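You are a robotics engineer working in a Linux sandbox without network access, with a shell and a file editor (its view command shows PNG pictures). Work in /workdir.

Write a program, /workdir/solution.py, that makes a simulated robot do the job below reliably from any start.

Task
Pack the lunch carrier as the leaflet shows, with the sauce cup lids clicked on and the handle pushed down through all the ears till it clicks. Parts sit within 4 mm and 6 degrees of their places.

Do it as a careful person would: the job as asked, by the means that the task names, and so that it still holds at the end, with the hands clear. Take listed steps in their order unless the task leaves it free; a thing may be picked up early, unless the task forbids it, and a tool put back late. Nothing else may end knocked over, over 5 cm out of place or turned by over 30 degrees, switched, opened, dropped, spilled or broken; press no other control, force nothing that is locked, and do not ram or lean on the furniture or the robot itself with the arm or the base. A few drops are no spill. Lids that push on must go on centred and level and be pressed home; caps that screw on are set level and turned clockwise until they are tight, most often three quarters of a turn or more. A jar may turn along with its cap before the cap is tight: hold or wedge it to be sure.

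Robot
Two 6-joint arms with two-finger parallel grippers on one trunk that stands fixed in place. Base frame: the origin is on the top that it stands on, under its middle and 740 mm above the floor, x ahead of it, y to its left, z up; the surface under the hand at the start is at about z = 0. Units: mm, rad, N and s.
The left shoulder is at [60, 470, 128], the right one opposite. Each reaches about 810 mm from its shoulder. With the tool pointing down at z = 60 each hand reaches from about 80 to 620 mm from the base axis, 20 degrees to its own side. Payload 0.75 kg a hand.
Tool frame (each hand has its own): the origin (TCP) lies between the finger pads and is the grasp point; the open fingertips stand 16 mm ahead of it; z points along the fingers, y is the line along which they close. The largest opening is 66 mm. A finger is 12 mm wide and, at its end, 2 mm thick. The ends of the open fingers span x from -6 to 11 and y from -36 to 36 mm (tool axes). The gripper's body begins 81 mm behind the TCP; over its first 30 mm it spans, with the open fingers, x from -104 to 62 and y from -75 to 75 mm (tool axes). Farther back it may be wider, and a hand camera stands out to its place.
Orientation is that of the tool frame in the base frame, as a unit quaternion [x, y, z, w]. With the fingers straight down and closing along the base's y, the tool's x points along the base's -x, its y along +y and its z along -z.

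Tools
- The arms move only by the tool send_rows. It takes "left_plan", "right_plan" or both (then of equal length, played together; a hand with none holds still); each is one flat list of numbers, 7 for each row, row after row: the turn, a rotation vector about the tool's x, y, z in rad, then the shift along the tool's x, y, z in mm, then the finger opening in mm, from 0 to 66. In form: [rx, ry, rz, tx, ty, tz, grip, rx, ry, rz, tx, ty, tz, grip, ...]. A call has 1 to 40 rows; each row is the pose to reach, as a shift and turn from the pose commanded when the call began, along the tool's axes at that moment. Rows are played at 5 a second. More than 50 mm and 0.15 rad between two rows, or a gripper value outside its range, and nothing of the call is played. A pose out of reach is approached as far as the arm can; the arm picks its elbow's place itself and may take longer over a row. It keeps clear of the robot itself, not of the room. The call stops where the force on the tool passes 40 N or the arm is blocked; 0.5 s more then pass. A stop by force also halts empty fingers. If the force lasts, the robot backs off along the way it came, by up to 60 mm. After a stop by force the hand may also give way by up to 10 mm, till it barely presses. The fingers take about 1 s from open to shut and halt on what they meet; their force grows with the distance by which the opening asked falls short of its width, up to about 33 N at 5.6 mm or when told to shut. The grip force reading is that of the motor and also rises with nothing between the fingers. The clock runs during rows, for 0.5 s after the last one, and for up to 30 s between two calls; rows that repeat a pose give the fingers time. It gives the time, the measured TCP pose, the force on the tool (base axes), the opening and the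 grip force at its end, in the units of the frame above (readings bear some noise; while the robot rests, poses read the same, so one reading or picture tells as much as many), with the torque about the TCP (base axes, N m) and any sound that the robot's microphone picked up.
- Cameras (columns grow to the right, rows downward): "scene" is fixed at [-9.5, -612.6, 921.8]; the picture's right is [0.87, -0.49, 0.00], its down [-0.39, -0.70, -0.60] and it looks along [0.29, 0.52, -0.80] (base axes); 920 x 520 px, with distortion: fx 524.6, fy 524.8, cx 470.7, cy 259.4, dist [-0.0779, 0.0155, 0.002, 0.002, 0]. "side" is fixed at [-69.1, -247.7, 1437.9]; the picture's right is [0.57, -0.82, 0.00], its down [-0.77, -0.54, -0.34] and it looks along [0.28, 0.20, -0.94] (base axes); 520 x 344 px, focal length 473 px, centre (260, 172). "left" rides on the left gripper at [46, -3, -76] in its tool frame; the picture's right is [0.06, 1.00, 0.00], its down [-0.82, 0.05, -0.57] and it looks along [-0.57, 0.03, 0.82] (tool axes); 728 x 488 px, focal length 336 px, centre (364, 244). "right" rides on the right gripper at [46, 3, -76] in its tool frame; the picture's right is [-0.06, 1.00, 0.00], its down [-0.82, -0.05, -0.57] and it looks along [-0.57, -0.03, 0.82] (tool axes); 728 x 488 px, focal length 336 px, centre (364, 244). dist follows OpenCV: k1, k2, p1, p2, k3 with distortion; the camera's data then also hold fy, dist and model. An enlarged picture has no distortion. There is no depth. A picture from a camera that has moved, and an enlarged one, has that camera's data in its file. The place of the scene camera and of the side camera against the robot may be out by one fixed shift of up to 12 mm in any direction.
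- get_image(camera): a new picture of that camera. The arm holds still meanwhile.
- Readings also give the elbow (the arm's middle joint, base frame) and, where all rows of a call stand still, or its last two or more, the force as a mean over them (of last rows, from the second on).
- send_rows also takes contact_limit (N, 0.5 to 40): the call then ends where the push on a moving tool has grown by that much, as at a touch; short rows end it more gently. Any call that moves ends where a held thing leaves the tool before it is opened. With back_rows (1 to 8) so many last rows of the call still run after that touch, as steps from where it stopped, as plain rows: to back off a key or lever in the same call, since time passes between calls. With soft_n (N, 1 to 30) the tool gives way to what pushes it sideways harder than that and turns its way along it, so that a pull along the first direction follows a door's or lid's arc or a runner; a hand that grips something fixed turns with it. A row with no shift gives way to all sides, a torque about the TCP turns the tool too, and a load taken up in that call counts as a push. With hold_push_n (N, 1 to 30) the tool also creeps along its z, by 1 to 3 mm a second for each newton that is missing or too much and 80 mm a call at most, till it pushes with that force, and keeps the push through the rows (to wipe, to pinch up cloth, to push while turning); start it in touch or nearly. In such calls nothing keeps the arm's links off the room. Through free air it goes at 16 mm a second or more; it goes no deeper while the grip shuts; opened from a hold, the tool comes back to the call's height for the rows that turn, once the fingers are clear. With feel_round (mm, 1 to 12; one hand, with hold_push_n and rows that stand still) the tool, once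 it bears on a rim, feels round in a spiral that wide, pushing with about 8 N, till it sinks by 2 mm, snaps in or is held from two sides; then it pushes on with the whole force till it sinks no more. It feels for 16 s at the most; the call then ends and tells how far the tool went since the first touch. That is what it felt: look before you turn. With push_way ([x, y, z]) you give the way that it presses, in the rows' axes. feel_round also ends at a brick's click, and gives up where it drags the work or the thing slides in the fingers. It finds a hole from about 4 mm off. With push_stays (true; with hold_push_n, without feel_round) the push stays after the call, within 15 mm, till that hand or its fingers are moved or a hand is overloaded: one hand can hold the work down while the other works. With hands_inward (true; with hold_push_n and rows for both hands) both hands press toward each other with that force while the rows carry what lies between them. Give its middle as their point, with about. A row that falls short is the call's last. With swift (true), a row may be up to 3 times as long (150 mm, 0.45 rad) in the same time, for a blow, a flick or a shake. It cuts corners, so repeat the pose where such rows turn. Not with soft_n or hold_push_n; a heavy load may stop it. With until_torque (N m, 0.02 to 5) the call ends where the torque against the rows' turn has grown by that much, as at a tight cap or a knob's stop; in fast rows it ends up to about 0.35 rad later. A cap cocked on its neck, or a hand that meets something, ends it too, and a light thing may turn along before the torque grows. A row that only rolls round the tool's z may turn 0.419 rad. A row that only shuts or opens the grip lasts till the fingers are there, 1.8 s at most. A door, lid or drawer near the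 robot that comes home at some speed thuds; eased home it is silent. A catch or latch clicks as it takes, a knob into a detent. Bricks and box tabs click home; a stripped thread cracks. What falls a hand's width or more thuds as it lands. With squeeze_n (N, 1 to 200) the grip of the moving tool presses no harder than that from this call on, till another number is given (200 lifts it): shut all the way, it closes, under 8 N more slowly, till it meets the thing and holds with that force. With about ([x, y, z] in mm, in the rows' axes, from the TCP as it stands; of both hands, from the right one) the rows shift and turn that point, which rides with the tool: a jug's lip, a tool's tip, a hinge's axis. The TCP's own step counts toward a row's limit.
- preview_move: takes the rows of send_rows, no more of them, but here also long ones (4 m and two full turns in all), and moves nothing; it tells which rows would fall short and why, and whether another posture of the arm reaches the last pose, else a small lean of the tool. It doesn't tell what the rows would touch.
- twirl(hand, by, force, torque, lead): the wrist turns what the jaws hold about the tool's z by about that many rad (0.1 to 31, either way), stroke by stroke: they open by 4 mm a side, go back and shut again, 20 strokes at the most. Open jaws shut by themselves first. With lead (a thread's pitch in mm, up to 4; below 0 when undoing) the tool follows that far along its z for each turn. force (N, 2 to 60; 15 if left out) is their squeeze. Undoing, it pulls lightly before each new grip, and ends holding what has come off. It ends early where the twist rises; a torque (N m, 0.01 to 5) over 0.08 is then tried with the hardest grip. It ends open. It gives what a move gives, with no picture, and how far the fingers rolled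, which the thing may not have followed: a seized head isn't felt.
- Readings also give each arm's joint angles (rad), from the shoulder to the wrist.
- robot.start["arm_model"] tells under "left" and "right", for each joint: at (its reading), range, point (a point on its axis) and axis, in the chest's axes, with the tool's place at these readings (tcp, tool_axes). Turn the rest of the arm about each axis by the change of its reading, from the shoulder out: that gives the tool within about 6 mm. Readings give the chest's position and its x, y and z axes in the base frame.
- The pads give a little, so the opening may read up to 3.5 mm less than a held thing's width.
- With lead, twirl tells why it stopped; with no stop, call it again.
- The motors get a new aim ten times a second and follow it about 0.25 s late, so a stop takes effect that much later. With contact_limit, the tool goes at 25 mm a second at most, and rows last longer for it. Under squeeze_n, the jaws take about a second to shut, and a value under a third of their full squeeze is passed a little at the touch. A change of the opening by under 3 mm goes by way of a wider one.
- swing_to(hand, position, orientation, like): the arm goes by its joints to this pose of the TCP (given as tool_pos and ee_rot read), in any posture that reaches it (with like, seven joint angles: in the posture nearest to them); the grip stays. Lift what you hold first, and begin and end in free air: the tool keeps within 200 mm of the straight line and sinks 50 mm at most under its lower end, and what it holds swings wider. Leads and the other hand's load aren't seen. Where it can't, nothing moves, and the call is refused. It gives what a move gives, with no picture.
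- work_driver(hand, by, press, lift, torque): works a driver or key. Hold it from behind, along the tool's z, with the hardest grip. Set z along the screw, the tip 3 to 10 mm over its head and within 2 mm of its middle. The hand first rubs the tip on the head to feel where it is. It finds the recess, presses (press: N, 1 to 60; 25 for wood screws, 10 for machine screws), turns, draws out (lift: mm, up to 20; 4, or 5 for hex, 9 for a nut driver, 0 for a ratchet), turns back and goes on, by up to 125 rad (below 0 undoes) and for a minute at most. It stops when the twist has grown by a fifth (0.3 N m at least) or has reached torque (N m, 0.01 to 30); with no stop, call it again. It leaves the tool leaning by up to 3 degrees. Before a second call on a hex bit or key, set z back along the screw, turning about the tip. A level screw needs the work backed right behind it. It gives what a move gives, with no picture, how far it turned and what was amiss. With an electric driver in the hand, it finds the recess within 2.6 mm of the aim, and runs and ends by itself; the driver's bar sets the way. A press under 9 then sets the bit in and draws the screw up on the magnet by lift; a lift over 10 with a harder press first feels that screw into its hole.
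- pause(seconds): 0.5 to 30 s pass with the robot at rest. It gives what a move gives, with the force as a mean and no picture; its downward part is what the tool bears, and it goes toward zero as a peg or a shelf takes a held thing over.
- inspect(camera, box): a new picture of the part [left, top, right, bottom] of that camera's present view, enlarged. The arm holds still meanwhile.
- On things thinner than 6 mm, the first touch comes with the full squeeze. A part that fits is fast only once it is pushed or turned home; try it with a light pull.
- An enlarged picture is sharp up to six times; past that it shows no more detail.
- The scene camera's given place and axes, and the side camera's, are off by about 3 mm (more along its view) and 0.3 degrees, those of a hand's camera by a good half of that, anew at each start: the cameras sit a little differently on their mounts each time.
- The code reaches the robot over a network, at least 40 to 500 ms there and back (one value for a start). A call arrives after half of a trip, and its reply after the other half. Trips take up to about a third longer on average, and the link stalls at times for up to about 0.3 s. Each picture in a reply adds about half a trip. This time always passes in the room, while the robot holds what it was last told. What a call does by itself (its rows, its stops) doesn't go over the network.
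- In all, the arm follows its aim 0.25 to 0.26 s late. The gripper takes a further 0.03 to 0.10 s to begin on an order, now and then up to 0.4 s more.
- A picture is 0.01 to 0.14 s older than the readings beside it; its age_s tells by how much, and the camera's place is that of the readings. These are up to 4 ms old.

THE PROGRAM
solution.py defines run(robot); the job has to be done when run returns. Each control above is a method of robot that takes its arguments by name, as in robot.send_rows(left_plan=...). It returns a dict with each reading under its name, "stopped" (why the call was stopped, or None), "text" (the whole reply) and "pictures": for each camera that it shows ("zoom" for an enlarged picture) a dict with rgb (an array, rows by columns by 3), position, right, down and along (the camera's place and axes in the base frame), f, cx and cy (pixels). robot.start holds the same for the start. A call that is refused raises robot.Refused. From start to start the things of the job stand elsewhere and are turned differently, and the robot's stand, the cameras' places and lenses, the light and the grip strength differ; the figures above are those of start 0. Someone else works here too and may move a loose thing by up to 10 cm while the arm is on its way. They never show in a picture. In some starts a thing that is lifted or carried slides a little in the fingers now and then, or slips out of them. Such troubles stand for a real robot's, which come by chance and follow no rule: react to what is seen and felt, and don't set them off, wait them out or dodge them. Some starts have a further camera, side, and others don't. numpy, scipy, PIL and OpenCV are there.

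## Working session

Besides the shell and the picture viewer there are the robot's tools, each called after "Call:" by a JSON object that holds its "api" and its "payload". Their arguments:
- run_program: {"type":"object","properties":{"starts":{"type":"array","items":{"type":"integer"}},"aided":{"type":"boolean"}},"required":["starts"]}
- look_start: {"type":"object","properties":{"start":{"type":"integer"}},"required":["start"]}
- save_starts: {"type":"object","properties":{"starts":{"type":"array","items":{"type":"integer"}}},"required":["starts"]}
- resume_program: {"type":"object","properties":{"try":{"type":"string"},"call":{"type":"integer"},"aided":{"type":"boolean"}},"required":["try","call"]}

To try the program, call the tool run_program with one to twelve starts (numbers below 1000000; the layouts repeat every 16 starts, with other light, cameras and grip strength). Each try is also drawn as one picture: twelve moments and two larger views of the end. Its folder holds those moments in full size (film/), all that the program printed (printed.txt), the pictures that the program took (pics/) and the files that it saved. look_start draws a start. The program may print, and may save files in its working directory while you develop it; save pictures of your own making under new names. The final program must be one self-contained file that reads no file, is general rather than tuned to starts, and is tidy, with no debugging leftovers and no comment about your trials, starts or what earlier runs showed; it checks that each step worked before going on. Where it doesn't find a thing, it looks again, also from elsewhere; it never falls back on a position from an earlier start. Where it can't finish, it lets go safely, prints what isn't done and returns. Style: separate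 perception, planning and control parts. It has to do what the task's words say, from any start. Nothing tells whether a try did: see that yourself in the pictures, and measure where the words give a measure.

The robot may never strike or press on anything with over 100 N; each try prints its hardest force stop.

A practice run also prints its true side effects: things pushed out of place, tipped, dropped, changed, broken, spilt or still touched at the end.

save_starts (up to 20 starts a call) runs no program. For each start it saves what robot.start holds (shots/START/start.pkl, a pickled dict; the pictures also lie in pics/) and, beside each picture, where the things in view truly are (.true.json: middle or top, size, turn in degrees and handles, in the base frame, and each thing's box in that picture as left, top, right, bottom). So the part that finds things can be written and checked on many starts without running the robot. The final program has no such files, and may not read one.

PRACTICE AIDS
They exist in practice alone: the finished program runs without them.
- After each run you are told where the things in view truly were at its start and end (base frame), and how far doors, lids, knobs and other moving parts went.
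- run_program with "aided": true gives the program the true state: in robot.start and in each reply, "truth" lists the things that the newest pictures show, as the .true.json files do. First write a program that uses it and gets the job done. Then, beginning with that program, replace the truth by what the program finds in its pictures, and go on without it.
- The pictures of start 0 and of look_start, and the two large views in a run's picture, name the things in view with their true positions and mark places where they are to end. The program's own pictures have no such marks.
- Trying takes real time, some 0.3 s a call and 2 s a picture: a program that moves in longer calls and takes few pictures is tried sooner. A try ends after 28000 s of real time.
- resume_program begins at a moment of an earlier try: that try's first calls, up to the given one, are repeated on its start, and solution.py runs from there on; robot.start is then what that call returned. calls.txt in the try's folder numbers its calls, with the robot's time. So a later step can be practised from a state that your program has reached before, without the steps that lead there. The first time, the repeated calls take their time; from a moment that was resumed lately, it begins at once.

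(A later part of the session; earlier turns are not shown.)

```bash
cd /workdir && cat src/00_head.py src/05_sizes.py src/40_plan.py
```

```text
"""Packs the lunch carrier in the leaflet's order with two soft, roughly calibrated arms.

The seams of the table top serve as a ruler: every hand picture is registered to them, which
calibrates the arms as they work. Each part is looked at before it is gripped, in the hand and
after it is set down, and a step is repeated where it did not work.

Parts: geometry, perception, planning, control, the job. Units: mm, rad, N.
"""
import copy

import cv2
import numpy as np
from scipy.optimize import fmin
from scipy.spatial.transform import Rotation

# The table and the robot.
PLANK = 45.0
TABLE_AREA = (-60, 800, -750, 650)
WORK_AREA = (0, 600, -600, 600)
MAST = (0, 0, 60), (-190, 0, 600), 28.0
TIP = 16.0
OPEN = 66.0
FINGER_SECTIONS = [(16, (-1.5, 8.5), (0, 2)), (0, (-7, 12), (1.4, 10)), (-16, (-13, 15.5), (2.8, 17.5)),
                   (-36, (-20, 21), (4.5, 26.5)), (-48, (-25, 30), (6, 29.5)), (-62, (-25, 30), (7, 31))]


# ======================================================================================
# Planning
# ======================================================================================

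class Grasp:
    """How a kind of part is held: the tool's pose in the part's frame, and the fingers' figures.

    A lean is a pair of turns about the fingertips, round the tool's x and y. An upset part is taken
    with one of the leans and is the right way up, or falls so, at the lean called righting."""

    PAD_MIDDLE = 2.5
    SOME = (0, -0.25, 0.25, -0.47, 0.47)

    def __init__(self, tips, width, opening, weight, release=7.0, squeeze=200.0, leans=((0,), SOME), righting=None):
        self.tips, self.width, self.widest, self.weight = np.array(tips, float), width, opening, weight
        self.release, self.squeeze, self.righting = release, squeeze, righting
        self.leans = [(x, y) for x in leans[0] for y in leans[1]]

    def tool(self, lean=None):
        x, y = lean or self.leans[0]
        return pointing(self.tips, 0.0) @ Pose(R=rot((x, 0, 0)) @ rot((0, y, 0))) @ Pose((-self.PAD_MIDDLE, 0, -TIP))

    def opening(self, lean=None):
        """How far the fingers open for it; a hand that leans otherwise than usual is short of room."""
        return self.width + 6 if lean else self.widest

    def fits(self, width):
        """Whether fingers that halt at this width hold the part."""
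        return max(self.width - 6, 0.5) < width < self.width + 3


def grasp_of(part):
    shape, cramped = part.upset or part.shapes[0], part.packed
    if isinstance(shape, LyingCup):
        return Grasp((-2, 0, 15), 43, 62, 0.4, 18, 12, (Grasp.SOME, (0.55, 0.25, 0)), righting=(0, -1.0))
    if isinstance(shape, UpturnedCup):
        return Grasp((-4, 0, 11), 43, 62, 0.4, 6, 12, ((0,), (0.55,)), righting=(0, -1.0))
    if isinstance(shape, RollOnEdge):
        return Grasp((0, 0, 16.5), 30, 37, 0.3, 4, 12, ((0.75,), (0,)), righting=(-0.8, 0))
    if isinstance(shape, RollOnBevel):
        return Grasp((0, 0, 14), 30, 40, 0.3, 4, 12, ((0,), (0,)), righting=(shape.rolled, 0))
    if isinstance(shape, Tin) and shape.divided:
        return Grasp((0, 0, 26), 2, 10, 2.0, 8) if cramped else Grasp((0, 0, 22), 2, 20, 2.0, 14)
    if isinstance(shape, Tin):
        return Grasp((0, Tin.RIM, 33), 3, 18, 2.5, 12)
    if isinstance(shape, Cup):
        return Grasp((0, 0, 22), 43, 52 if cramped else 62, 0.4, squeeze=7)
    if isinstance(shape, CupLid):
        return Grasp((0, 0, 4.5), 50, 58 if cramped else 66, 0.1)
    if isinstance(shape, Roll) and cramped:
        return Grasp((0, 0, 16.5), 30, 34, 0.3, 4, 7)
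    if isinstance(shape, Roll):
        return Grasp((0, 0, 12.5), 30, 42, 0.3, 4, 12, (Grasp.SOME, Grasp.SOME))
    if isinstance(shape, TinLid):
        return Grasp((0, 0, 19), 24, 50, 1.0, 20)
    lean = 0.6 * part.arm.outward
    return Grasp((0, 13 * np.sin(lean), shape.level - 13 * np.cos(lean)), 18, 50, 1.2, 25, leans=((-lean,), (0,)))


def hand_points(opening):
    """Points on the gripper's body and fingers in the tool frame."""
    rails = max(44 + opening / 2, 62)
    widths = {-106: 30, -78: 30, -50: 45, -26: rails, 0: rails, 28: rails, 45: 45, 65: 20}
    body = [(x, y, z) for x, half in widths.items() for y in np.linspace(-half, half, 6) for z in (-78, -110, -145)]
    return np.vstack([body, *finger_points(opening)])


class Planner:
    """Chooses grasps, places and ways that keep the arms clear of everything."""

    ENOUGH, PADDING, TOUCH = 25.0, 4.0, 1000.0
    # Poses of the left hand, mirrored for the right: place, heading of the camera, lean and its heading.
    SURVEY = [((300, 330, 280), 90, 0, 0), ((340, 300, 290), 0, 12, 0), ((130, 240, 290), 0, 12, 90),
              ((280, 165, 290), -90, 0, 0), ((380, 150, 290), -165, 22, -45)]
    SURVEY_SHIFTS = [(0, 0, 0), (30, 60, -35), (-25, 110, -20)]

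    def __init__(self, scene, arms):
        self.scene, self.arms, self.surveys = scene, arms, 0
        feet = [(*arm.chain.shoulder[:2], top, radius) for arm in arms for top, radius in ((18, 115), (170, 82))]
        self.fixed = np.array([(0, 0, 2000, MAST[2]), (0, 0, 90, 55), *feet], float)

    def room(self, points, without=()):
        """How far each point is from the nearest obstacle."""
        columns = np.vstack([self.fixed, self.scene.columns(without)])
        beside = np.linalg.norm(points[:, None, :2] - columns[:, :2], axis=-1) - columns[:, 3]
        room = np.maximum(beside, points[:, 2:] - columns[:, 2]).min(1)
        if self.scene.leaflet:
            x, y, z = (self.scene.leaflet.inv @ points).T
            room = np.minimum(room, np.max([abs(y) - 240, z - 270, 0.45 * z - 0.89 * x], 0))
        return room

    def clearance(self, arm, q, opening, without=(), floor=-np.inf):
        """The least room round the hand, the forearm and what the hand holds."""
        tool, (elbow, wrist) = arm.model.tool(q), arm.chain.frames(q)[1][[2, 4]]
        points = tool @ np.vstack([hand_points(opening)]
                                  + ([arm.held.grip @ arm.held.shape.hull()] if arm.held else []))
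        return min(self.room(points, without).min(), points[:, 2].min() - floor,
                   self.room(np.linspace(wrist, elbow, 8)[:5], without).min() - 40)

    def is_clear(self, arm, pose):
        q = arm.model.joints(pose)
        return q is not None and self.clearance(arm, q, OPEN) > self.ENOUGH

    def merit(self, arm, pose, opening, without=()):
        """How safely the arm takes a pose; far below zero if it would touch something."""
        q = arm.model.joints(pose)
        if q is None:
            return -np.inf
        room = self.clearance(arm, q, opening, without)
        return (min(room, 35) - self.TOUCH * (room < -self.PADDING) - 2 * abs(q[5])
                - 100 * max(0.3 - arm.chain.margin(q), 0) - 50 * (arm.model.joints(pose.raised(75)) is None))

    def face(self, arm, part):
        """Turns the part's frame, as far as its symmetry allows, to where it is best gripped.

        The part is given a lean only where the hand does not get at it in the usual way."""
        part.lean = None
        if part.packed:
            return
        grasp = grasp_of(part)
        frames = [part.pose.turned(turn) for turn in part.shape.like_turns()]

        def way(frame, lean):
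            tool = frame @ grasp.tool(lean)
            failures = sum(np.linalg.norm(tool.twist_to(other) * (1, 1, 1, 60, 60, 60)) < 12
                           for other in part.tried_grasps)
            unusual = np.linalg.norm(grasp.tool().twist_to(grasp.tool(lean))[3:])
            return self.merit(arm, tool, grasp.opening(lean), [part]) - 100 * unusual - 10 * failures ** 2, frame, lean

        ways = [way(frame, None) for frame in frames]
        if max(merit for merit, _, _ in ways) < -self.TOUCH / 2 or len(part.tried_grasps) > 1:
            ways += [way(frame, lean) for frame in frames for lean in grasp.leans[1:]]
        merit, part.pose, part.lean = max(ways, key=lambda way: way[0])
        if merit < -self.TOUCH / 2:
            part.pose = None
            raise Trouble(f"the {arm.side} hand does not get at the {part.name}")

    def turn_seat(self, arm, height):
        """Turns the held part's place, as far as its symmetry allows, to where the arm reaches it best."""
        part = arm.held
        turns = np.radians(np.arange(0, 360, 30 if part is self.scene.lid else 180))
        poses = [part.place.turned(turn).raised(height) @ part.grip.inv for turn in turns]
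        part.seat = part.seat.turned(turns[np.argmax([self.merit(arm, pose, arm.width) for pose in poses])])

    def arm_for(self, part):
        if part.packed:
            return part.arm
        return min(self.arms, key=lambda arm: np.hypot(*(part.pose.p - arm.chain.shoulder)[:2]))

    def survey_poses(self):
        """Poses for both hands from which they see the table, other ones at each call."""
        shift = self.SURVEY_SHIFTS[self.surveys % len(self.SURVEY_SHIFTS)]
        self.surveys += 1
        return [[pointing(np.add(place, shift) * (1, arm.outward, 1),
                          *np.radians(angles) * (arm.outward, 1, arm.outward))
                 for arm in self.arms] for place, *angles in self.SURVEY]

    def over_work(self, arm):
        """A pose from which the hand's camera sees into the carrier."""
        over = pointing(self.scene.work_level.p, arm.pose.yaw + np.pi) @ Pose((20, 0, 0))
        return next((pose for pose in map(over.raised, range(190, 90, -15))
                     if arm.model.joints(pose) is not None), arm.pose)

    def overlook(self, arm, part):
        """A pose above the grasp from which the hand's camera sees the whole part."""
        grasp = part.pose @ grasp_of(part).tool(part.lean)
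        over = Pose(np.r_[part.pose.p[:2], grasp.p[2]], grasp.R) @ Pose((0.35 * part.shape.radius, 0, 0))
        poses = map(over.raised if part is self.scene.handle else over.backed,
                    np.arange(45 + 2 * part.shape.radius, 40, -15.0))
        return next((pose for pose in poses if arm.model.joints(pose) is not None), grasp.raised(50))

    def slant_overlooks(self, arm, part):
        """Poses from which the hand's camera sees the part from both its sides, as far as there is room."""
        over, poses = part.pose.inv @ self.overlook(arm, part), []
        for side in (-1, 1):
            tried = [part.pose @ Pose(R=rot((side * slant, 0, 0))) @ over for slant in (0.5, 0.4, 0.3)]
            poses += [pose for pose in tried if self.is_clear(arm, pose)][:1]
        return poses

    def lookout(self, arm):
        """A pose out of the other arm's way from which the hand's camera sees the work."""
        place = self.scene.work_level.p * (1, 1, 0.8) + (10, 345 * arm.outward, 255)
        return pointing(place, -arm.outward * np.pi / 2, 0.26)

    def side_lookouts(self, arm):
        """Poses from which the hand's camera sees the handle over the carrier; the last faces its broad side."""
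        carrier, poses = self.scene.tins[0].pose, {}
        for turn in np.arange(-0.45, 1.0, 0.1):
            side = carrier.yaw + np.pi / 2 * np.sign(arm.outward * np.cos(carrier.yaw)) + arm.outward * turn
            pose = pointing(carrier.p + 320 * heading(side) + 320 * UP, side + np.pi, 0.5)
            if self.is_clear(arm, pose.raised(15)) and turn < min(poses, default=1) + 1.2:
                poses[turn] = pose
        if not poses:
            raise Trouble(f"the {arm.side} hand finds no view of the handle")
        return [poses[turn] for turn in (max(poses), min(poses), min(poses, key=lambda turn: abs(turn - 0.17)))]

    def is_free(self, spot):
        return self.room(spot.p[None] - 99 * UP)[0] > Tin.radius + 10

    def work_spot(self, tin):
        """A free place for the carrier that both arms reach well, turned for the arm that sets the handle."""
        places = level_grid((150, 340, -110, 90), 0, 5.0).reshape(-1, 3)
        setter = self.arm_for(self.scene.handle)
        cost = 4 * np.maximum(Tin.radius + 45 - self.room(places + 5 * UP - 99 * UP, [tin]), 0)
        cost += (0.1 * np.linalg.norm(places - tin.pose.p, axis=1)
                 + 2 * np.maximum(200 - np.linalg.norm(places, axis=1), 0))
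        for arm in self.arms:
            far = np.linalg.norm((places - arm.chain.shoulder)[:, :2], axis=1)
            cost += 0.05 * np.maximum(far - 480, 0) ** 2
        place = places[cost.argmin()]
        return Pose.flat(place, np.arctan2(*(place - setter.chain.shoulder)[1::-1]) - np.pi / 2)

    def resting_place(self, arm):
        """A pose on the table at which to let go of the held part, so that it can be taken in the usual way."""
        part, grasp, attitude = arm.held, grasp_of(arm.held), Pose()
        if not part.upset and not part.lean and part.pose.p[2] < part.shape.foot + 5:
            return part.pose
        if part.upset:
            attitude = grasp.tool(grasp.righting) @ part.grip
            attitude = attitude.raised(2.5 - (attitude @ part.shape.BODY)[:, 2].min())

        def merit(frame):
            tools = (pointing(grasp.tips + TIP * UP, 0.0), attitude @ part.grip.inv)
            return min(self.merit(arm, frame @ tool, OPEN) for tool in tools)

        places = self.scene.bare[self.room(self.scene.bare - 99 * UP) > part.shape.radius + 30]
        for place in sorted(places, key=lambda place: np.linalg.norm(place - part.pose.p)):
            frame = max((Pose.flat(place, part.pose.yaw + turn) for turn in np.arange(0, 6.2, 0.785)), key=merit)
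            if merit(frame) > 20:
                return frame @ attitude
        return part.pose

    def route(self, arm, goal):
        """Legs of joint angles that lead to the goal: up and in, across, then out and down."""
        end = arm.model.joints(goal)
        if end is None:
            raise Trouble(f"the {arm.side} arm does not reach that far")
        start, opening = arm.pose, max(arm.width, arm.opening)
        enough = min([self.ENOUGH] + [self.clearance(arm, q, opening, floor=0) - 3 for q in (arm.q, end)])

        def drawn_in(pose, height, reach):
            out = (pose.p - arm.chain.shoulder) * (1, 1, 0)
            nearer = Pose(pose.p - unit(out) * max(np.linalg.norm(out) - reach, 0), pose.R)
            return nearer.raised(max(height - pose.p[2], 0))

        def length(stops):
            return np.linalg.norm(np.diff([pose.p for pose in (start, *stops, goal)], axis=0), axis=1).sum()

        lowest, best = min(start.p[2], goal.p[2]), (-np.inf, None)
        ways = [(drawn_in(start, height, reach), drawn_in(goal, height, reach))
                for height in np.arange(lowest, max(lowest, 380) + 1, 35) for reach in (999, 430, 340, 250)]
        for first, second in sorted(ways, key=length):
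            if arm.model.joints(first) is None or arm.model.joints(second) is None:
                continue
            up, down = arm.line(first), arm.line(second, end)[::-1] + [end]
            across = list(np.linspace(up[-1], down[0], 3 + int(abs((down[0] - up[-1]) * (20, 20, 15, 8, 8, 5)).max())))
            room = min(self.clearance(arm, q, opening, floor=0) for q in up + across + down)
            if room > best[0]:
                best = room, [up, across, down]
            if room >= enough:
                break
        if best[0] < min(enough, 5):
            raise Trouble(f"the {arm.side} arm finds no clear way")
        return best[1]
```

```bash
cd /workdir && cat src/60_job.py
```

```text
# ======================================================================================
# The job
# ======================================================================================

class Job:
    """Packs the carrier part by part, and repeats what did not work."""

    MOST_TROUBLES = 14

    def __init__(self, robot):
        self.robot = robot
        self.arms = left, right = Arm(robot, "left"), Arm(robot, "right")
        left.partner, right.partner = right, left
        self.scene = Scene()
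        self.planner = Planner(self.scene, self.arms)
        self.whole_scene = View(robot.start["pictures"]["scene"])
        self.table = None
        self.troubles, self.troubled = 0, False

    def work(self):
        while self.scene.to_do() or self.troubled:
            self.advance()
        self.stand_clear()

    def advance(self):
        """Takes the next step."""
        try:
            if self.troubled:
                self.recover()
                self.troubled = False
            elif self.scene.missing():
                self.survey()
            else:
                self.pack(self.scene.to_do()[0])
        except (Trouble, self.robot.Refused) as trouble:
            self.troubles, self.troubled = self.troubles + 1, True
            if self.troubles > self.MOST_TROUBLES:
                raise
            print(f"Trying again: {trouble}")

    def recover(self):
        """Frees the hands, and looks at the carrier if a hand was near it; the handle is kept for another try."""
        for arm in self.arms:
            self.check_hold(arm)
            if arm.held and self.scene.to_do() == [arm.held] and not self.scene.missing():
                continue
            self.free_hand(arm)
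            if self.scene.top.packed and gap(arm.pose, self.scene.top.pose) < 130:
                self.look_over_work(arm)

    def stand_clear(self):
        for action in (self.check_hold, self.free_hand, self.stand_by):
            for arm in self.arms:
                try:
                    action(arm)
                except (Trouble, self.robot.Refused) as trouble:
                    print(f"The {arm.side} hand may not be clear: {trouble}")

    # Looking

    def scene_view(self, points):
        view = View(self.robot.inspect(camera="scene", box=self.whole_scene.box_around(points))["pictures"]["zoom"])
        if self.table:
            view.pose, view.wood = self.table.camera, self.table.wood
        for body in (rod(*MAST), *self.arms[0].limbs, *self.arms[1].limbs):
            view.hide(body)
        return view

    def survey(self):
        """Looks over the whole table, each time from other places."""
        views = [self.scene_view([(x, y + side, 0) for x in (30, 600) for side in (-150, 150)])
                 for y in (-420, -140, 140, 420)]
        if self.table is None:
            self.table = Table(views)
            self.whole_scene.pose = self.table.camera
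        views += [arm.look(self.table) for arm in self.arms]
        for poses in self.planner.survey_poses():
            follow({arm: self.planner.route(arm, pose) for arm, pose in zip(self.arms, poses)}, pace=1.5)
            views += [arm.look(self.table) for arm in self.arms]
        self.scene.survey(views)
        if self.scene.missing() and self.scene.top.packed:
            self.look_over_work(self.arms[self.troubles % 2])
        if self.scene.missing():
            raise Trouble("not to be seen: " + ", ".join(part.name for part in self.scene.missing()))

    def look_at_work(self, arm):
        """Pictures of the carrier from the working hand and from the other one.

        They tell how a held part sits in the hand, and are given with that part blanked out."""
        part = arm.held
        around = self.scene.work_level @ rod(10 * UP, 65 * UP, 85)
        if part:
            around = np.vstack([around, arm.pose @ part.grip @ (1.15 * part.shape.hull())])
        views = [arm.look(self.table), arm.partner.look_closely(around)]
        views[1].hide_fingers(arm.pose, arm.width)
        if part:
            telling = views[1:] if part is self.scene.handle else views
            if not part.refit_grip([view.within(arm.pose) for view in part.sight(telling)]) and part.tries < 2:
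                raise Trouble(f"the {part.name} is not to be seen in the hand")
            for view in views:
                view.hide(arm.pose @ part.grip @ part.shape.hull())
        return views

    def look_over_work(self, arm):
        """Checks the carrier with an empty hand."""
        self.stand_by(arm.partner)
        if self.scene.handle.packed:
            self.scene.check_handle(self.look_at_work(arm)[1:])
        else:
            self.travel(arm, self.planner.over_work(arm))
            self.scene.check_carrier(self.look_at_work(arm))

    def examine(self, arm, roll):
        """Looks at a fallen roll from above and from both sides, to tell how it lies."""
        roll.upset, views = None, []
        self.planner.face(arm, roll)
        for pose in (*self.planner.slant_overlooks(arm, roll), self.planner.overlook(arm, roll)):
            self.travel(arm, pose)
            arm.look(self.table)
            views.append(arm.look_closely(roll.pose @ (1.4 * roll.shape.hull())))
        if not roll.refit_side(views):
            roll.pose = None
            raise Trouble(f"the {roll.name} is not to be seen")

    def measure_handle(self, arm):
        """Has the other hand look at the held handle and the carrier from three sides."""
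        handle, views = arm.held, []
        around = np.vstack([arm.pose @ handle.grip @ (1.1 * handle.shape.hull()),
                            self.scene.lid.pose @ self.scene.lid.shape.hull()])
        for pose in self.planner.side_lookouts(arm.partner):
            self.travel(arm.partner, pose)
            arm.partner.look(self.table)
            views.append(arm.partner.look_closely(np.vstack([around, around - 15 * UP])))
            views[-1].hide_fingers(arm.pose, arm.width)
        handle.find_legs([view.within(arm.pose) for view in views])
        self.scene.follow_carrier(views)

    # Moving

    def travel(self, arm, goal):
        follow({arm: self.planner.route(arm, goal)}, pace=0.9 if arm.held else 1.7)

    def stand_by(self, arm):
        """Takes the hand out of the way, to where it watches the work."""
        lookout = self.planner.lookout(arm)
        if self.table and np.linalg.norm(arm.miss(lookout, (-100, 0, 0))) > 30:
            self.travel(arm, lookout)
            arm.look(self.table)

    def approach(self, arm, part):
        """Brings the hand close over the part, following it if it has been moved."""
        grasp = grasp_of(part)
        for _ in range(4):
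            self.planner.face(arm, part)
            before = part.pose
            part.tried_grasps.append(before @ grasp.tool(part.lean))
            self.travel(arm, self.planner.overlook(arm, part))
            views = [arm.look(self.table)]
            self.scene.find(part, views)
            if gap(before, part.pose) < 10 and abs(wrap(before.yaw - part.pose.yaw)) < 0.2:
                arm.go((part.pose @ grasp.tool(part.lean)).backed(part.shape.height - grasp.tips[2] + 25), pace=1.7)
                views.append(arm.look(self.table))
                if part.refit(views[1:], least=0.3) and part.refit(views, least=0.3):
                    return
        raise Trouble(f"the {part.name} does not stay where it is seen")

    def take_hold(self, part):
        """Closes the nearer hand on the part."""
        arm = part.arm = self.planner.arm_for(part)
        self.stand_by(arm.partner)
        if part.fell and isinstance(part.shape, Roll) and not part.packed:
            self.examine(arm, part)
        self.approach(arm, part)
        grasp = grasp_of(part)
        goal = part.pose @ grasp.tool(part.lean)
        arm.grip(grasp.opening(part.lean))
        arm.settle(goal.backed(part.shape.height - grasp.tips[2] + 5), 1.0 if arm.opening < grasp.width + 10 else 2.0)
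        arm.go(goal)
        for _ in range(3):
            if 1.5 < abs(arm.miss(goal)[2]) < 6:
                arm.go(goal.backed(9), goal)
        if arm.miss(goal)[2] >= 6:
            raise Trouble(f"the fingers do not get round the {part.name}")
        arm.grip(0.0, grasp.squeeze)
        if not grasp.fits(arm.width):
            raise Trouble(f"the fingers did not close on the {part.name}")
        part.tried_grasps.clear()
        if type(part.shape) is Roll and not part.lean and arm.width < grasp.width - 1.5:
            part.fell = True
            raise Trouble(f"the {part.name} does not lie flat")
        seen, part.grip = arm.pose.inv @ part.pose, goal.inv @ part.pose
        part.grip.p[::2] = seen.p[::2]
        arm.held, arm.load, arm.heard = part, grasp.weight, ""

    def carry(self, arm, height):
        """Carries the held part over its place, turned as it suits the arm."""
        if arm.aside(arm.goal) < 25:
            arm.go(arm.pose.raised(height - arm.miss(arm.goal)[2]), arm.goal.raised(height))
        else:
            arm.go(arm.pose.raised(75 if arm.held is self.scene.handle else 55))
            self.planner.turn_seat(arm, height)
            self.travel(arm, arm.goal.raised(height))

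    def bring(self, arm, height):
        """Carries the held part over its place, and makes sure that all is ready for it."""
        part = arm.held
        self.carry(arm, height)
        part.clicked |= part.shape.clicks and arm.heard_click
        views = self.look_at_work(arm)
        if part.base:
            self.scene.follow_carrier(views)
            if part.base.cover is part and not part.clicked:
                self.scene.find(part.base, views)
        else:
            self.scene.refresh([arm.partner.look(self.table), views[0]])
        if self.scene.to_do()[0] is not part or not part.base and not self.planner.is_free(part.place):
            part.packed = part.clicked
            raise Trouble(f"the place of the {part.name} is not ready")
        part.packed = True

    def home_in(self, arm, height, within):
        """Holds the part close over its place, till a fresh look agrees."""
        for slack in (0.4, 0.6, 1.0, 1.5):
            arm.settle(arm.goal.raised(height), within)
            self.look_at_work(arm)
            if arm.aside(arm.goal) < within + slack:
                return
        raise Trouble(f"the {arm.held.name} does not come over its place")

    def press_home(self, arm, most):
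        """Presses the held part down, no harder than it takes to click; tells whether it did."""
        part, pressed = arm.held, 0
        while not arm.heard_click and pressed < most:
            arm.press(4, part.grip.p)
            pressed += 4
        if pressed:
            arm.press(-pressed, part.grip.p)
        part.clicked |= arm.heard_click
        return part.clicked

    def let_go(self, arm):
        part, pose, opening = arm.held, arm.pose @ arm.held.grip, arm.width + grasp_of(arm.held).release
        level = part.place.p[2] if part.packed else part.shape.foot
        part.pose = Pose.flat(np.r_[pose.p[:2], level], pose.yaw)
        part.grip = part.upset = arm.held = None
        arm.withdraw(opening)

    def check_hold(self, arm):
        """Notes what has become of the held part after a step was broken off."""
        part = arm.held
        if part:
            part.clicked |= part.shape.clicks and arm.heard_click
            if arm.heard_slip or not grasp_of(part).fits(arm.width):
                part.grip = part.upset = arm.held = None
                part.pose, part.fell = part.place if part.packed else None, True

    def free_hand(self, arm):
        """Sets down what the hand still holds, and takes the fingers out of the way."""
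        part = arm.held
        if part:
            if not part.packed:
                part.pose = self.planner.resting_place(arm)
                self.travel(arm, (part.pose @ part.grip.inv).raised(65))
                arm.settle((part.pose @ part.grip.inv).raised(48), 1.5)
            arm.lower((part.place if part.packed else part.pose) @ part.grip.inv)
            self.let_go(arm)
        elif arm.opening < OPEN or self.planner.clearance(arm, arm.q, OPEN) < 10:
            arm.withdraw(max(arm.opening, arm.width + 6))

    # The steps

    def pack(self, part):
        """Packs one part; one that is upset or stands too cramped is first set down elsewhere."""
        if part is self.scene.tins[0]:
            part.seat = self.planner.work_spot(part)
        if not part.grip:
            self.take_hold(part)
        if part.lean or part.upset:
            part.arm.go(part.arm.pose.backed(30))
            return self.free_hand(part.arm)
        part.tries += 1
        ways = {Cup: self.put_in, Roll: self.put_in, CupLid: self.click_on, Handle: self.push_in}
        ways.get(type(part.shapes[0]), self.stack)(part.arm)
        self.let_go(part.arm)
        self.look_over_work(part.arm)

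    def stack(self, arm):
        part = arm.held
        self.bring(arm, 35 if part is self.scene.lid else 60)
        self.home_in(arm, 10, 1.0 if part.base else 4.0)
        arm.sink_to(arm.goal.raised(-3))

    def put_in(self, arm):
        """Sets a part into a tin, or lets it go just above the floor where the fingers have no room."""
        part = arm.held
        self.bring(arm, 65)
        arm.settle(arm.goal.raised(48), 2.0)
        tips = (part.tin.pose.inv @ arm.goal @ (0, 0, TIP))[2]
        height = 0.0 if part.shape.round else Tin.DIVIDER - 5 - tips
        self.home_in(arm, height + 9, 1.0)
        arm.sink_to(arm.goal.raised(height))

    def click_on(self, arm):
        """Presses a lid on its cup; then shifts both to the cup's place if they have strayed."""
        lid = arm.held
        for force in (12, 16, 20, 24):
            if not lid.clicked:
                self.bring(arm, 55)
            if lid.clicked:
                return self.put_in(arm)
            arm.settle(arm.goal.raised(26), 2.0)
            self.home_in(arm, 12, 0.8)
            arm.sink_to(arm.goal.raised(-1))
            if self.press_home(arm, force if arm.miss(arm.goal)[2] < 5 else 0):
                break
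        else:
            lid.packed = False
            raise Trouble(f"the {lid.name} does not click")
        for _ in range(3):
            if arm.aside(arm.goal) > 1.6:
                arm.settle(arm.goal.raised(7), 0.9)
                arm.sink_to(arm.goal.raised(0.5))

    def push_in(self, arm):
        """Leads the handle's legs down through the ears, tin by tin, till they click."""
        handle = arm.held
        first, *others = [tin.pose.p[2] + Tin.EAR - handle.place.p[2] for tin in reversed(self.scene.tins)]
        if not handle.clicked:
            self.carry(arm, first + 28)
            self.measure_handle(arm)
            self.home_in(arm, first + 17, 0.9)
            if not self.passes(arm, first):
                arm.go(arm.pose.raised(25))
                raise Trouble(f"the {handle.name} does not go into the ears")
            handle.packed = True
            for height in others:
                self.thread(arm, height)
            arm.go(arm.goal, free=False)
        if not self.press_home(arm, 28):
            raise Trouble(f"the {handle.name} does not click")

    def passes(self, arm, height):
        """Lowers the handle's tips; tells whether they pass the ears at this height above its place."""
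        arm.sink_to(arm.goal.raised(height - 10))
        return arm.miss(arm.goal)[2] < height - 6

    def thread(self, arm, height):
        """Gets the handle's tips through a lower pair of ears, trying to both sides."""
        for attempt, shift in enumerate((0, 1, -1, 2, -2)):
            goal = arm.held.place @ Pose((shift, 0, height)) @ arm.held.grip.inv
            arm.go(*([goal.raised(24)] if attempt else []), goal.raised(13), free=False)
            if self.passes(arm, height):
                return
        raise Trouble("the handle does not go through the ears")


def run(robot):
    job = Job(robot)
    try:
        job.work()
    except Exception as trouble:
        job.stand_clear()
        print(f"Stopped: {trouble}. Not done: " + ", ".join(part.name for part in job.scene.to_do()) + ".")
    for part in job.scene.doubtful():
        print(f"The {part.name} may not sit right.")
```

```bash
cd /workdir && cat src/35_scene.py src/50_control.py
```

```text
def find_leaflet(views):
    """The middle of the leaflet's foot, with x pointing away from the robot, or None."""
    chart = Map(views, (480, 700, -550, 550), 0.0, 4.0)
    pale, (x, y), best = chart.tone("pale"), chart.offsets(210), (0.35, None)
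    for turn in np.radians(np.arange(-24, 25, 3)):
        beyond = np.where(abs(y * np.cos(turn) - x * np.sin(turn)) < 205, x * np.cos(turn) + y * np.sin(turn), 99)
        score = chart.mean(pale, abs(beyond - 12) < 12, 0.8) - chart.mean(pale, abs(beyond + 12) < 12, 0.5)
        if score.max() > best[0]:
            best = score.max(), Pose.flat(chart.grid.reshape(-1, 3)[score.argmax()], turn)
    return best[1]


def find_bare_places(views):
    """Points of the table with no dish or other pale thing round them."""
    chart = Map(views, WORK_AREA, 0.0, 4.0)
    bare = (chart.ring(chart.tone("pale"), 0, 45) < 0.15) & (chart.ring(chart.seen, 0, 45, 1.0) > 0.9)
    return chart.grid[::3, ::3][bare[::3, ::3]].astype(float)


class Part:
    """A thing of the job: where it belongs, and where it stands or how it sits in a hand.

    It is packed from when it enters the carrier, even if it is still held.
    After a fall it may be upset, which is the shape that it then shows."""

    def __init__(self, name, shape, base=None, seat=(0, 0, 0), turn=0.0, packed_shape=None, tin=None):
        self.name, self.shapes = name, (shape, packed_shape or shape)
        self.base, self.seat, self.tin = base, Pose.flat(seat, turn), tin
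        self.pose = self.grip = self.arm = self.cover = self.upset = None
        self.packed = self.clicked = self.askew = self.fell = False
        self.lean, self.tried_grasps, self.tries = None, [], 0

    @property
    def shape(self):
        return self.upset or self.shapes[self.packed]

    @property
    def place(self):
        """Where it belongs; a lid that has clicked takes its cup along to the cup's place."""
        if self.base is None:
            return self.seat
        return (self.base.place if self.clicked and self.tin else self.base.pose) @ self.seat

    def sits(self, slack):
        """Whether it is in its place; a slack of 1 allows as much as the task does."""
        if self.cover and (self.cover.clicked or self.cover.packed and not self.cover.grip):
            return True
        if not self.packed or self.grip or self.askew or self.shape.clicks and not self.clicked:
            return False
        turn = 0.0 if self.shape.round else abs(wrap(self.pose.yaw - self.place.yaw, np.pi))
        return not self.base or (gap(self.pose, self.place) < 4 * slack
                                 and np.degrees(turn) < (6 if self.tin else 3) * slack)

    @property
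    def done(self):
        given_up = self.tries >= 5 and self.packed and not self.grip and self.clicked == self.shape.clicks
        return given_up or self.sits(0.9 if self.tries >= 3 or self.cover and self.cover.tries else 0.7)

    def sight(self, views):
        return [view.into(self.tin) for view in views] if self.packed and self.tin else views

    def refit(self, views, guess=None, least=None):
        """Refines the pose of the standing part; tells how well the pictures show it there, 0 if not."""
        spread = (4, 4, 1e-3, 1e-4, 1e-4, 1e-4 if self.shape.round else 0.06)
        guess = self.shape.rest(guess or self.pose, views)
        pose, share, covariance = self.shape.fit(guess, self.sight(views), spread)
        if share < (least or self.shape.enough) or covariance[0, 0] + covariance[1, 1] > 1.5 ** 2:
            return 0.0
        before = (self.pose or pose).yaw
        self.pose = Pose.flat(pose.p, before + (0 if self.shape.round else wrap(pose.yaw - before, np.pi)))
        return share

    def refit_side(self, views):
        """Notes which of its sides the part lies on, as the pictures show it best."""
        def share(upset):
            self.upset = upset
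            return self.refit(views, guess)

        guess = self.pose
        return share(max((None, *UPSETS[type(self.shapes[0])]), key=share))

    def refit_grip(self, views):
        """Refines how the part sits in the hand, from pictures told in the tool's frame."""
        best, shape = (0.35, None), self.shapes[self.packed or isinstance(self.shape, Handle)]
        for doubt, reaches, cost in ((0.1, (1.5, 1.5), 0.0), (1, (5, 2.5, 1.5), 0.04), (3, (14, 8, 5, 2.5, 1.5), 0.12)):
            if best[0] < 0.9 - cost:
                grip, share, _ = fit_outline(shape, self.grip, views, np.multiply(doubt, shape.play_in_hand), reaches)
                if share - cost > best[0]:
                    best = share - cost, grip
        self.grip = best[1] or self.grip
        return best[1] is not None

    def find_legs(self, views):
        """Finds how the whole handle sits in the hand, from pictures told in the tool's frame."""
        top, whole = self.shapes
        grip = fit_outline(top, self.grip, views, (4, 4, 4, 1e-3, 1e-3, 1e-3), (8, 4, 2))[0]
        grip, share, _ = fit_outline(whole, whole.swing(grip, views), views, (3, 3, 3, 0.03, 0.03, 0.03), (2.5, 1.5, 1))
        if share < 0.45:
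            raise Trouble("the legs of the handle are not to be seen")
        self.grip = grip


class Scene:
    """All the parts, as the leaflet arranges them, and what else stands on the table."""

    def __init__(self):
        on_top = UP * Tin.PITCH
        teal = Part("teal tin", Tin("teal"), seat=(220, 0, 0))
        cream = Part("cream tin", Tin("pale"), teal, on_top)
        yellow = Part("yellow tin", Tin("yellow", divided=False), cream, on_top)
        cups = [Part("sauce cup", Cup(), teal, (0, y, Tin.FLOOR), np.pi / 2, PackedCup(), teal) for y in (28.3, -28.3)]
        for cup in cups:
            cup.cover = Part("sauce cup lid", CupLid(), cup, UP * CupLid.SEAT, tin=teal)
        cup_lids = [cup.cover for cup in cups]
        rolls = [Part("spring roll", Roll(), cream, (0, y, Tin.FLOOR), 0.0, PackedRoll(), cream) for y in (24, -24)]
        self.lid = Part("tin lid", TinLid(), yellow, on_top)
        self.handle = Part("carrier handle", Handle(), yellow, UP * Handle.SEAT - 2 * on_top, 0.0, WholeHandle())
        self.tins = [teal, cream, yellow]
        self.in_order = [teal, *cups, *cup_lids, cream, *rolls, yellow, self.lid, self.handle]
        self.parts = [teal, yellow, cream, self.handle, self.lid, *cup_lids, *cups, *rolls]
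        self.leaflet = self.holder = self.bare = None

    @property
    def top(self):
        """The highest tin of the carrier."""
        return self.tins[max(sum(tin.packed and not tin.grip for tin in self.tins) - 1, 0)]

    @property
    def crown(self):
        """The carrier's highest tin, or its lid once that is on."""
        return self.lid if self.lid.packed and not self.lid.grip else self.top

    @property
    def work_level(self):
        return self.top.pose if self.top.packed and not self.top.grip else self.top.seat

    def to_do(self):
        return [part for part in self.in_order[self.in_order.index(self.crown):] if not part.done]

    def doubtful(self):
        return [part for part in self.in_order if part.packed and not part.sits(1.0)]

    def missing(self):
        return [part for part in self.parts if part.pose is None]

    def columns(self, without=()):
        """Upright cylinders round all that stands on the table, as rows of x, y, top and radius."""
        bodies = [(part.pose, part.shape.columns()) for part in self.parts
                  if part.pose and not part.grip and part not in without]
        if self.holder:
            bodies.append((self.holder, np.array([[x, y, 50, 21] for x in np.linspace(-75, 75, 9) for y in (-18, 18)])))
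        return np.vstack([np.zeros((0, 4))] + [np.c_[pose @ rows[:, :3], rows[:, 3]] for pose, rows in bodies])

    def search(self, part, views, area=WORK_AREA):
        """Looks for the part in an area, leaving out the places of other parts."""
        shape, views = part.shape, part.sight(views)
        others = self.columns([other for other in self.parts
                               if other is part or part.packed and other.name != part.name])
        for _, pose in candidates(shape, views, area, part.pose.p[2] if part.packed else shape.foot):
            if (np.hypot(*(others[:, :2] - pose.p[:2]).T) < others[:, 3] + 8).any() and part is not self.handle:
                continue
            if part.pose is None and part in self.tins and shape.likeness(pose, views) < 0.12:
                continue
            pose = shape.fit(pose, views, (5, 5, 0.1, 1e-4, 1e-4, 0.1), (8.0, 4.0))[0]
            share = part.refit(views, shape.turn(pose, views))
            if share:
                return share
        return 0.0

    def search_fallen(self, part, views):
        """Looks for the part in each of the ways in which it may lie upset."""
        found = [(0.0, None, None)]
        for upset in UPSETS.get(type(part.shapes[0]), ()):
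            part.pose, part.upset = None, upset
            found.append((self.search(part, views), part.pose, upset))
        _, part.pose, part.upset = max(found, key=lambda one: one[0])

    def follow(self, part, views):
        """Finds the part again, at its place or as far off as somebody may have moved it."""
        (x, y), reach = part.pose.p[:2], 35 if part.packed and part.tin else 140
        area = (x - reach, x + reach, y - reach, y + reach)
        return part.refit(views) or not part.upset and self.search(part, views, area)

    def find(self, part, views):
        """Like follow, but a part that is not seen counts as missing."""
        if not self.follow(part, views):
            if not any(other.base is part and other.packed for other in self.parts) and not part.clicked:
                part.pose, part.packed = None, False
            raise Trouble(f"the {part.name} is not to be seen")

    def refresh(self, views):
        for part in self.parts:
            if part.pose and not part.packed and not part.grip:
                self.follow(part, views)

    def survey(self, views):
        """Looks for all missing parts; the tins come first, and are then blanked out of the pictures."""
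        self.leaflet = self.leaflet or find_leaflet(views[4:])
        self.bare = find_bare_places(views)
        self.refresh(views)
        for part in self.parts:
            if part.pose is None:
                part.upset = None
                if not self.search(part, views) and part.arm:
                    self.search_fallen(part, views)
            if part in self.tins and part.pose and not part.grip:
                for view in views:
                    view.hide(part.pose @ part.shape.hull(), border=1)
        if self.handle.pose and not self.handle.grip and not self.handle.packed:
            self.holder = self.handle.pose.raised(-Handle.foot)

    def follow_carrier(self, views):
        """Finds the carrier again; all that sits in it has moved along."""
        crown = self.crown
        before = crown.pose
        self.find(crown, views)
        for part in self.in_order:
            if part.packed and not part.grip and part is not crown and (part.tin is crown or not crown.askew):
                part.pose = crown.pose @ before.inv @ part.pose

    def check_carrier(self, views):
        """Goes over the carrier and all that lies open in it, where a missing part may lie too."""
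        for part in self.missing():
            if self.crown in (part.base, part.tin):
                part.pose, part.packed = part.place, True
                if not self.follow(part, views) or gap(part.pose, part.place) > 35:
                    part.pose, part.packed = None, False
        crown = self.crown
        pose = fit_outline(crown.shape, crown.pose, views, (3, 3, 3, 0.05, 0.05, 0.05), (8, 5, 2.5, 1.5))[0]
        crown.askew = bool(crown.base) and pose.tilt > 0.03 and pose.p[2] > crown.pose.p[2] + 0.7
        self.follow_carrier(views)
        for part in self.in_order:
            if part.packed and part.tin is crown and not (part.cover and part.cover.packed) and not crown.askew:
                self.find(part, views)
                if part.clicked:
                    part.base.pose = part.pose @ part.seat.inv

    def check_handle(self, views):
        """Notes whether the handle stands at its full depth."""
        handle = self.handle
        pose, share, _ = fit_outline(handle.shape, handle.place, views, (2, 2, 3, 0.02, 0.02, 0.02))
        handle.pose, handle.askew = handle.place, share < 0.3 or pose.p[2] > handle.place.p[2] + 4


# ======================================================================================
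# Control
# ======================================================================================

class Arm:
    """Moves one soft arm to true poses, allowing for its joints' sag and friction."""

    STIFFNESS = np.array([43.0, 265.0, 227.0, 78.0, 37.0, 10.0])
    FINEST = np.array([0.6, 0.8, 0.8, 1.2, 1.2, 2.5]) / 1000

    def __init__(self, robot, side):
        self.robot, self.side = robot, side
        start = robot.start
        self.chain = Chain(start["arm_model"][side], np.array(start["chest position"]))
        self.outward = np.sign(self.chain.shoulder[1])
        self.opening, self.load, self.heard = OPEN, 0.0, ""
        self.held = self.partner = self.view = None
        self.surprise = np.zeros((3, 6))
        self.take(start)
        self.model = Calibration(self.chain, self.chain.tool(self.q).inv @ View(start["pictures"][side]).pose)
        self.aim = self.q - self._lag(self.q, np.zeros(6, int))

    def take(self, reply):
        """Joins the pose and joint readings of a reply into one set of joint angles."""
        q = np.array(reply[self.side + "_joint angles"])[Chain.JOINTS]
        read = Pose(reply[self.side + "_tool_pos"], Rotation.from_quat(reply[self.side + "_ee_rot"]).as_matrix())
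        tool, J = self.chain.jacobian(q)
        gain = J.T / np.r_[[0.1] * 3, [0.001] * 3] ** 2
        self.q = q + np.linalg.solve(gain @ J + np.eye(6) / 0.0006 ** 2, gain @ tool.twist_to(read))
        self.width = reply[self.side + "_width"]

    @property
    def pose(self):
        return self.model.tool(self.q)

    @property
    def goal(self):
        """The pose at which the held part is in its place."""
        return self.held.place @ self.held.grip.inv

    @property
    def limbs(self):
        """Clouds of points round the upper arm, the forearm and the hand."""
        shoulder, elbow, wrist = self.chain.frames(self.q)[1][[1, 2, 4]]
        return rod(shoulder, elbow, 42), rod(elbow, wrist, 45), np.vstack([wrist, self.pose @ hand_points(self.width)])

    @property
    def heard_click(self):
        return "snap" in self.heard or "click" in self.heard

    @property
    def heard_slip(self):
        return "left the tool" in self.heard

    def _give(self, q, newtons, point=(0, 0, 0)):
        """How far the joints give way under a downward force at a point of the tool."""
        tool, points, axes = self.chain.frames(q)
        return newtons * (axes * np.cross(UP, tool @ point - points)).sum(1) / 1000 / self.STIFFNESS

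    def _lag(self, q, way):
        """Where the joints come to rest against their aim after moving this way (-1, 0 or 1 each)."""
        friction = np.array([5.0, 4.5 + 1.3 * abs(self.chain.weight_torques(q)[1]), 7.5, 3.0, 4.0, 5.0]) / 1000
        sag = np.array([0, 1, 1, 0, 0, 0]) * (0.004 + friction)
        return sag - way * friction + self._give(q, self.load) + self.surprise[way, np.arange(6)]

    def aims_along(self, legs, pace=1.0):
        """Aims that lead smoothly along legs (lists of joint angles), and the way each joint goes last."""
        aims, last, lag, way = [], self.q, self.q - self.aim, np.zeros(6, int)
        for number, leg in enumerate(legs):
            path = np.array([last, *leg])
            tools = [self.chain.tool(q) for q in path]
            twists = [a.twist_to(b) for a, b in zip(tools, tools[1:])]
            run = np.cumsum([0] + [1e-6 + max(np.linalg.norm(t[:3]), 320 * np.linalg.norm(t[3:])) for t in twists])
            if run[-1] < 1 and (aims or number < len(legs) - 1):
                continue
            count = int(max(4 + np.sqrt(run[-1]) / pace, 2 + run[-1] / 26))
            moving = np.ptp(path, axis=0) > self.FINEST
            for share in np.sin(np.linspace(0, np.pi / 2, count + 1)[1:]) ** 2:
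                q = np.where(moving, [np.interp(share * run[-1], run, angles) for angles in path.T], last)
                way = np.where(moving, np.sign(q - last), way).astype(int)
                lag = lag + 0.4 * moving * (self._lag(q, way) - lag)
                aims.append(q - lag)
                last = q
        return aims, way

    def adapt(self, goal, way, before):
        """Learns from where a free move ended."""
        miss = (self.q - goal) * (way != 0)
        stuck = (way != 0) & ((self.q - before) * way < 0.3 * abs(goal - before))
        miss = np.clip(0.35 * miss - 0.001 * way * stuck, -0.004, 0.004)
        self.surprise += 0.4 * miss
        self.surprise[way, np.arange(6)] += 0.6 * miss
        self.surprise = np.clip(self.surprise, -0.025, 0.025)

    def rows(self, aims):
        origin = self.chain.tool(self.aim).inv
        steps = [origin @ self.chain.tool(aim) for aim in aims]
        return [float(v) for step in steps for v in (*rotvec(step.R), *step.p, self.opening)]

    def stopped_at(self, aims):
        """The aim that holds after a stop: the one on the way that lies nearest to the tool."""
        tool = self.chain.tool(self.q - self._lag(self.q, np.zeros(6, int)))
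        on_the_way = np.vstack([np.linspace(a, b, 12) for a, b in zip([self.aim, *aims], aims)])
        return min(on_the_way,
                   key=lambda aim: np.linalg.norm(self.chain.tool(aim).twist_to(tool) * (1, 1, 1, 50, 50, 50)))

    def line(self, goal, start=None):
        """Joint angles along the straight way to a pose."""
        path = [self.q if start is None else start]
        start = self.model.tool(path[0])
        twist = start.twist_to(goal)
        count = 1 + int(max(np.linalg.norm(twist[:3]) / 15, np.linalg.norm(twist[3:]) / 0.12))
        for i in range(count):
            path.append(self.model.joints(start.moved(twist * (i + 1) / count), path[-1]))
            if path[-1] is None:
                raise Trouble(f"the {self.side} arm does not reach that far")
        return path[1:]

    def go(self, *goals, pace=1.0, free=True):
        """Moves in straight lines through poses; free tells that nothing is touched."""
        legs = [self.line(goals[0])]
        for goal in goals[1:]:
            legs.append(self.line(goal, legs[-1][-1]))
        follow({self: legs}, pace, free)

    def miss(self, goal, point=(0, 0, 0)):
        """How far a point of the tool is from where it would be at the goal."""
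        return self.pose @ point - goal @ point

    def aside(self, goal):
        """How far the tool, or the foot of what it holds, is beside where it would be at the goal."""
        points = self.held.grip @ self.held.shape.feet() if self.held else np.zeros((1, 3))
        return np.hypot(*self.miss(goal, points)[:, :2].T).max()

    def settle(self, goal, within=0.8, tries=6):
        """Comes down to a pose, again and again till it ends near enough."""
        for _ in range(tries):
            self.go(*([goal] if self.miss(goal)[2] > 5 else [goal.raised(9), goal]))
            if self.aside(goal) < within:
                return

    def sink_to(self, goal):
        """Goes straight down to the height of a pose, touching what is in the way."""
        self.go(self.pose.raised(-self.miss(goal)[2]), free=False)

    def lower(self, goal):
        """Sinks toward the height of a pose in short steps, till something is in the way."""
        height = self.miss(goal)[2]
        for left in np.linspace(height, 0, 2 + int(abs(height) / 10))[1:]:
            self.sink_to(goal.raised(left))
            if self.miss(goal)[2] > left + 4:
                return

    def press(self, newtons, point=(0, 0, 0)):
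        """Presses down harder by so much with a point of the tool."""
        give = self._give(self.q, newtons, point)
        play({self: [self.aim + give * share for share in (*np.linspace(0, 1, 4 + int(abs(newtons) / 3))[1:], 1)]})

    def grip(self, opening, squeeze=200.0):
        self.opening = min(opening, OPEN)
        play({self: [self.aim] * 2}, squeeze_n=squeeze)

    def withdraw(self, opening):
        """Opens the fingers that far and draws them back; they open fully in the next move."""
        self.load = 0.0
        self.grip(opening)
        self.go(self.pose.backed(45))
        self.opening = OPEN

    def look(self, table):
        """A picture of the hand's camera with its true pose, which also refines the calibration."""
        reply = self.robot.pause(seconds=0.5)
        self.take(reply)
        self.partner.take(reply)
        view = self._view(self.robot.get_image(camera=self.side)["pictures"][self.side])
        covariance = table.register(view, self.model.expect_camera(self.q)[1])
        if covariance is not None:
            self.model.learn(self.q, view.pose, covariance)
        view.pose = self.pose @ self.model.mount()
        if view.wood is None:
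            view.wood = table.wood
        self.view = view
        return view

    def look_closely(self, points):
        """An enlarged picture of what lies at these points."""
        box = self.view.within(self.view.pose @ (self.pose @ self.model.mount()).inv).box_around(points)
        return self._view(self.robot.inspect(camera=self.side, box=box)["pictures"]["zoom"])

    def _view(self, picture):
        view = View(picture)
        view.pose, view.wood = self.pose @ self.model.mount(), self.view and self.view.wood
        view.hide_fingers(self.pose, self.width)
        return view


def play(aims, **options):
    """Plays rows for one or both arms together; aims maps each arm to its list."""
    length = max(len(own) for own in aims.values())
    first = next(iter(aims))
    for start in range(0, length, 40):
        part = {arm: (own + own[-1:] * (length - len(own)))[start:start + 40] for arm, own in aims.items()}
        reply = first.robot.send_rows(**{arm.side + "_plan": arm.rows(own) for arm, own in part.items()}, **options)
        stopped = reply["stopped"] or "out of reach" in reply["text"] and "a pose is out of reach"
        for arm in (first, first.partner):
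            arm.take(reply)
        for arm, own in part.items():
            arm.aim = arm.q if "now the measured one" in reply["text"] else arm.stopped_at(own) if stopped else own[-1]
            arm.heard += reply["text"]
        if stopped:
            raise Trouble(stopped)


def follow(legs, pace=1.0, free=True):
    """Leads one or both arms along their ways; legs maps each arm to its lists of joint angles."""
    plans = {arm: (arm.q, *arm.aims_along(own, pace)) for arm, own in legs.items()}
    play({arm: aims for arm, (_, aims, _) in plans.items()})
    if free:
        for arm, (before, _, way) in plans.items():
            arm.adapt(legs[arm][-1][-1], way, before)
```

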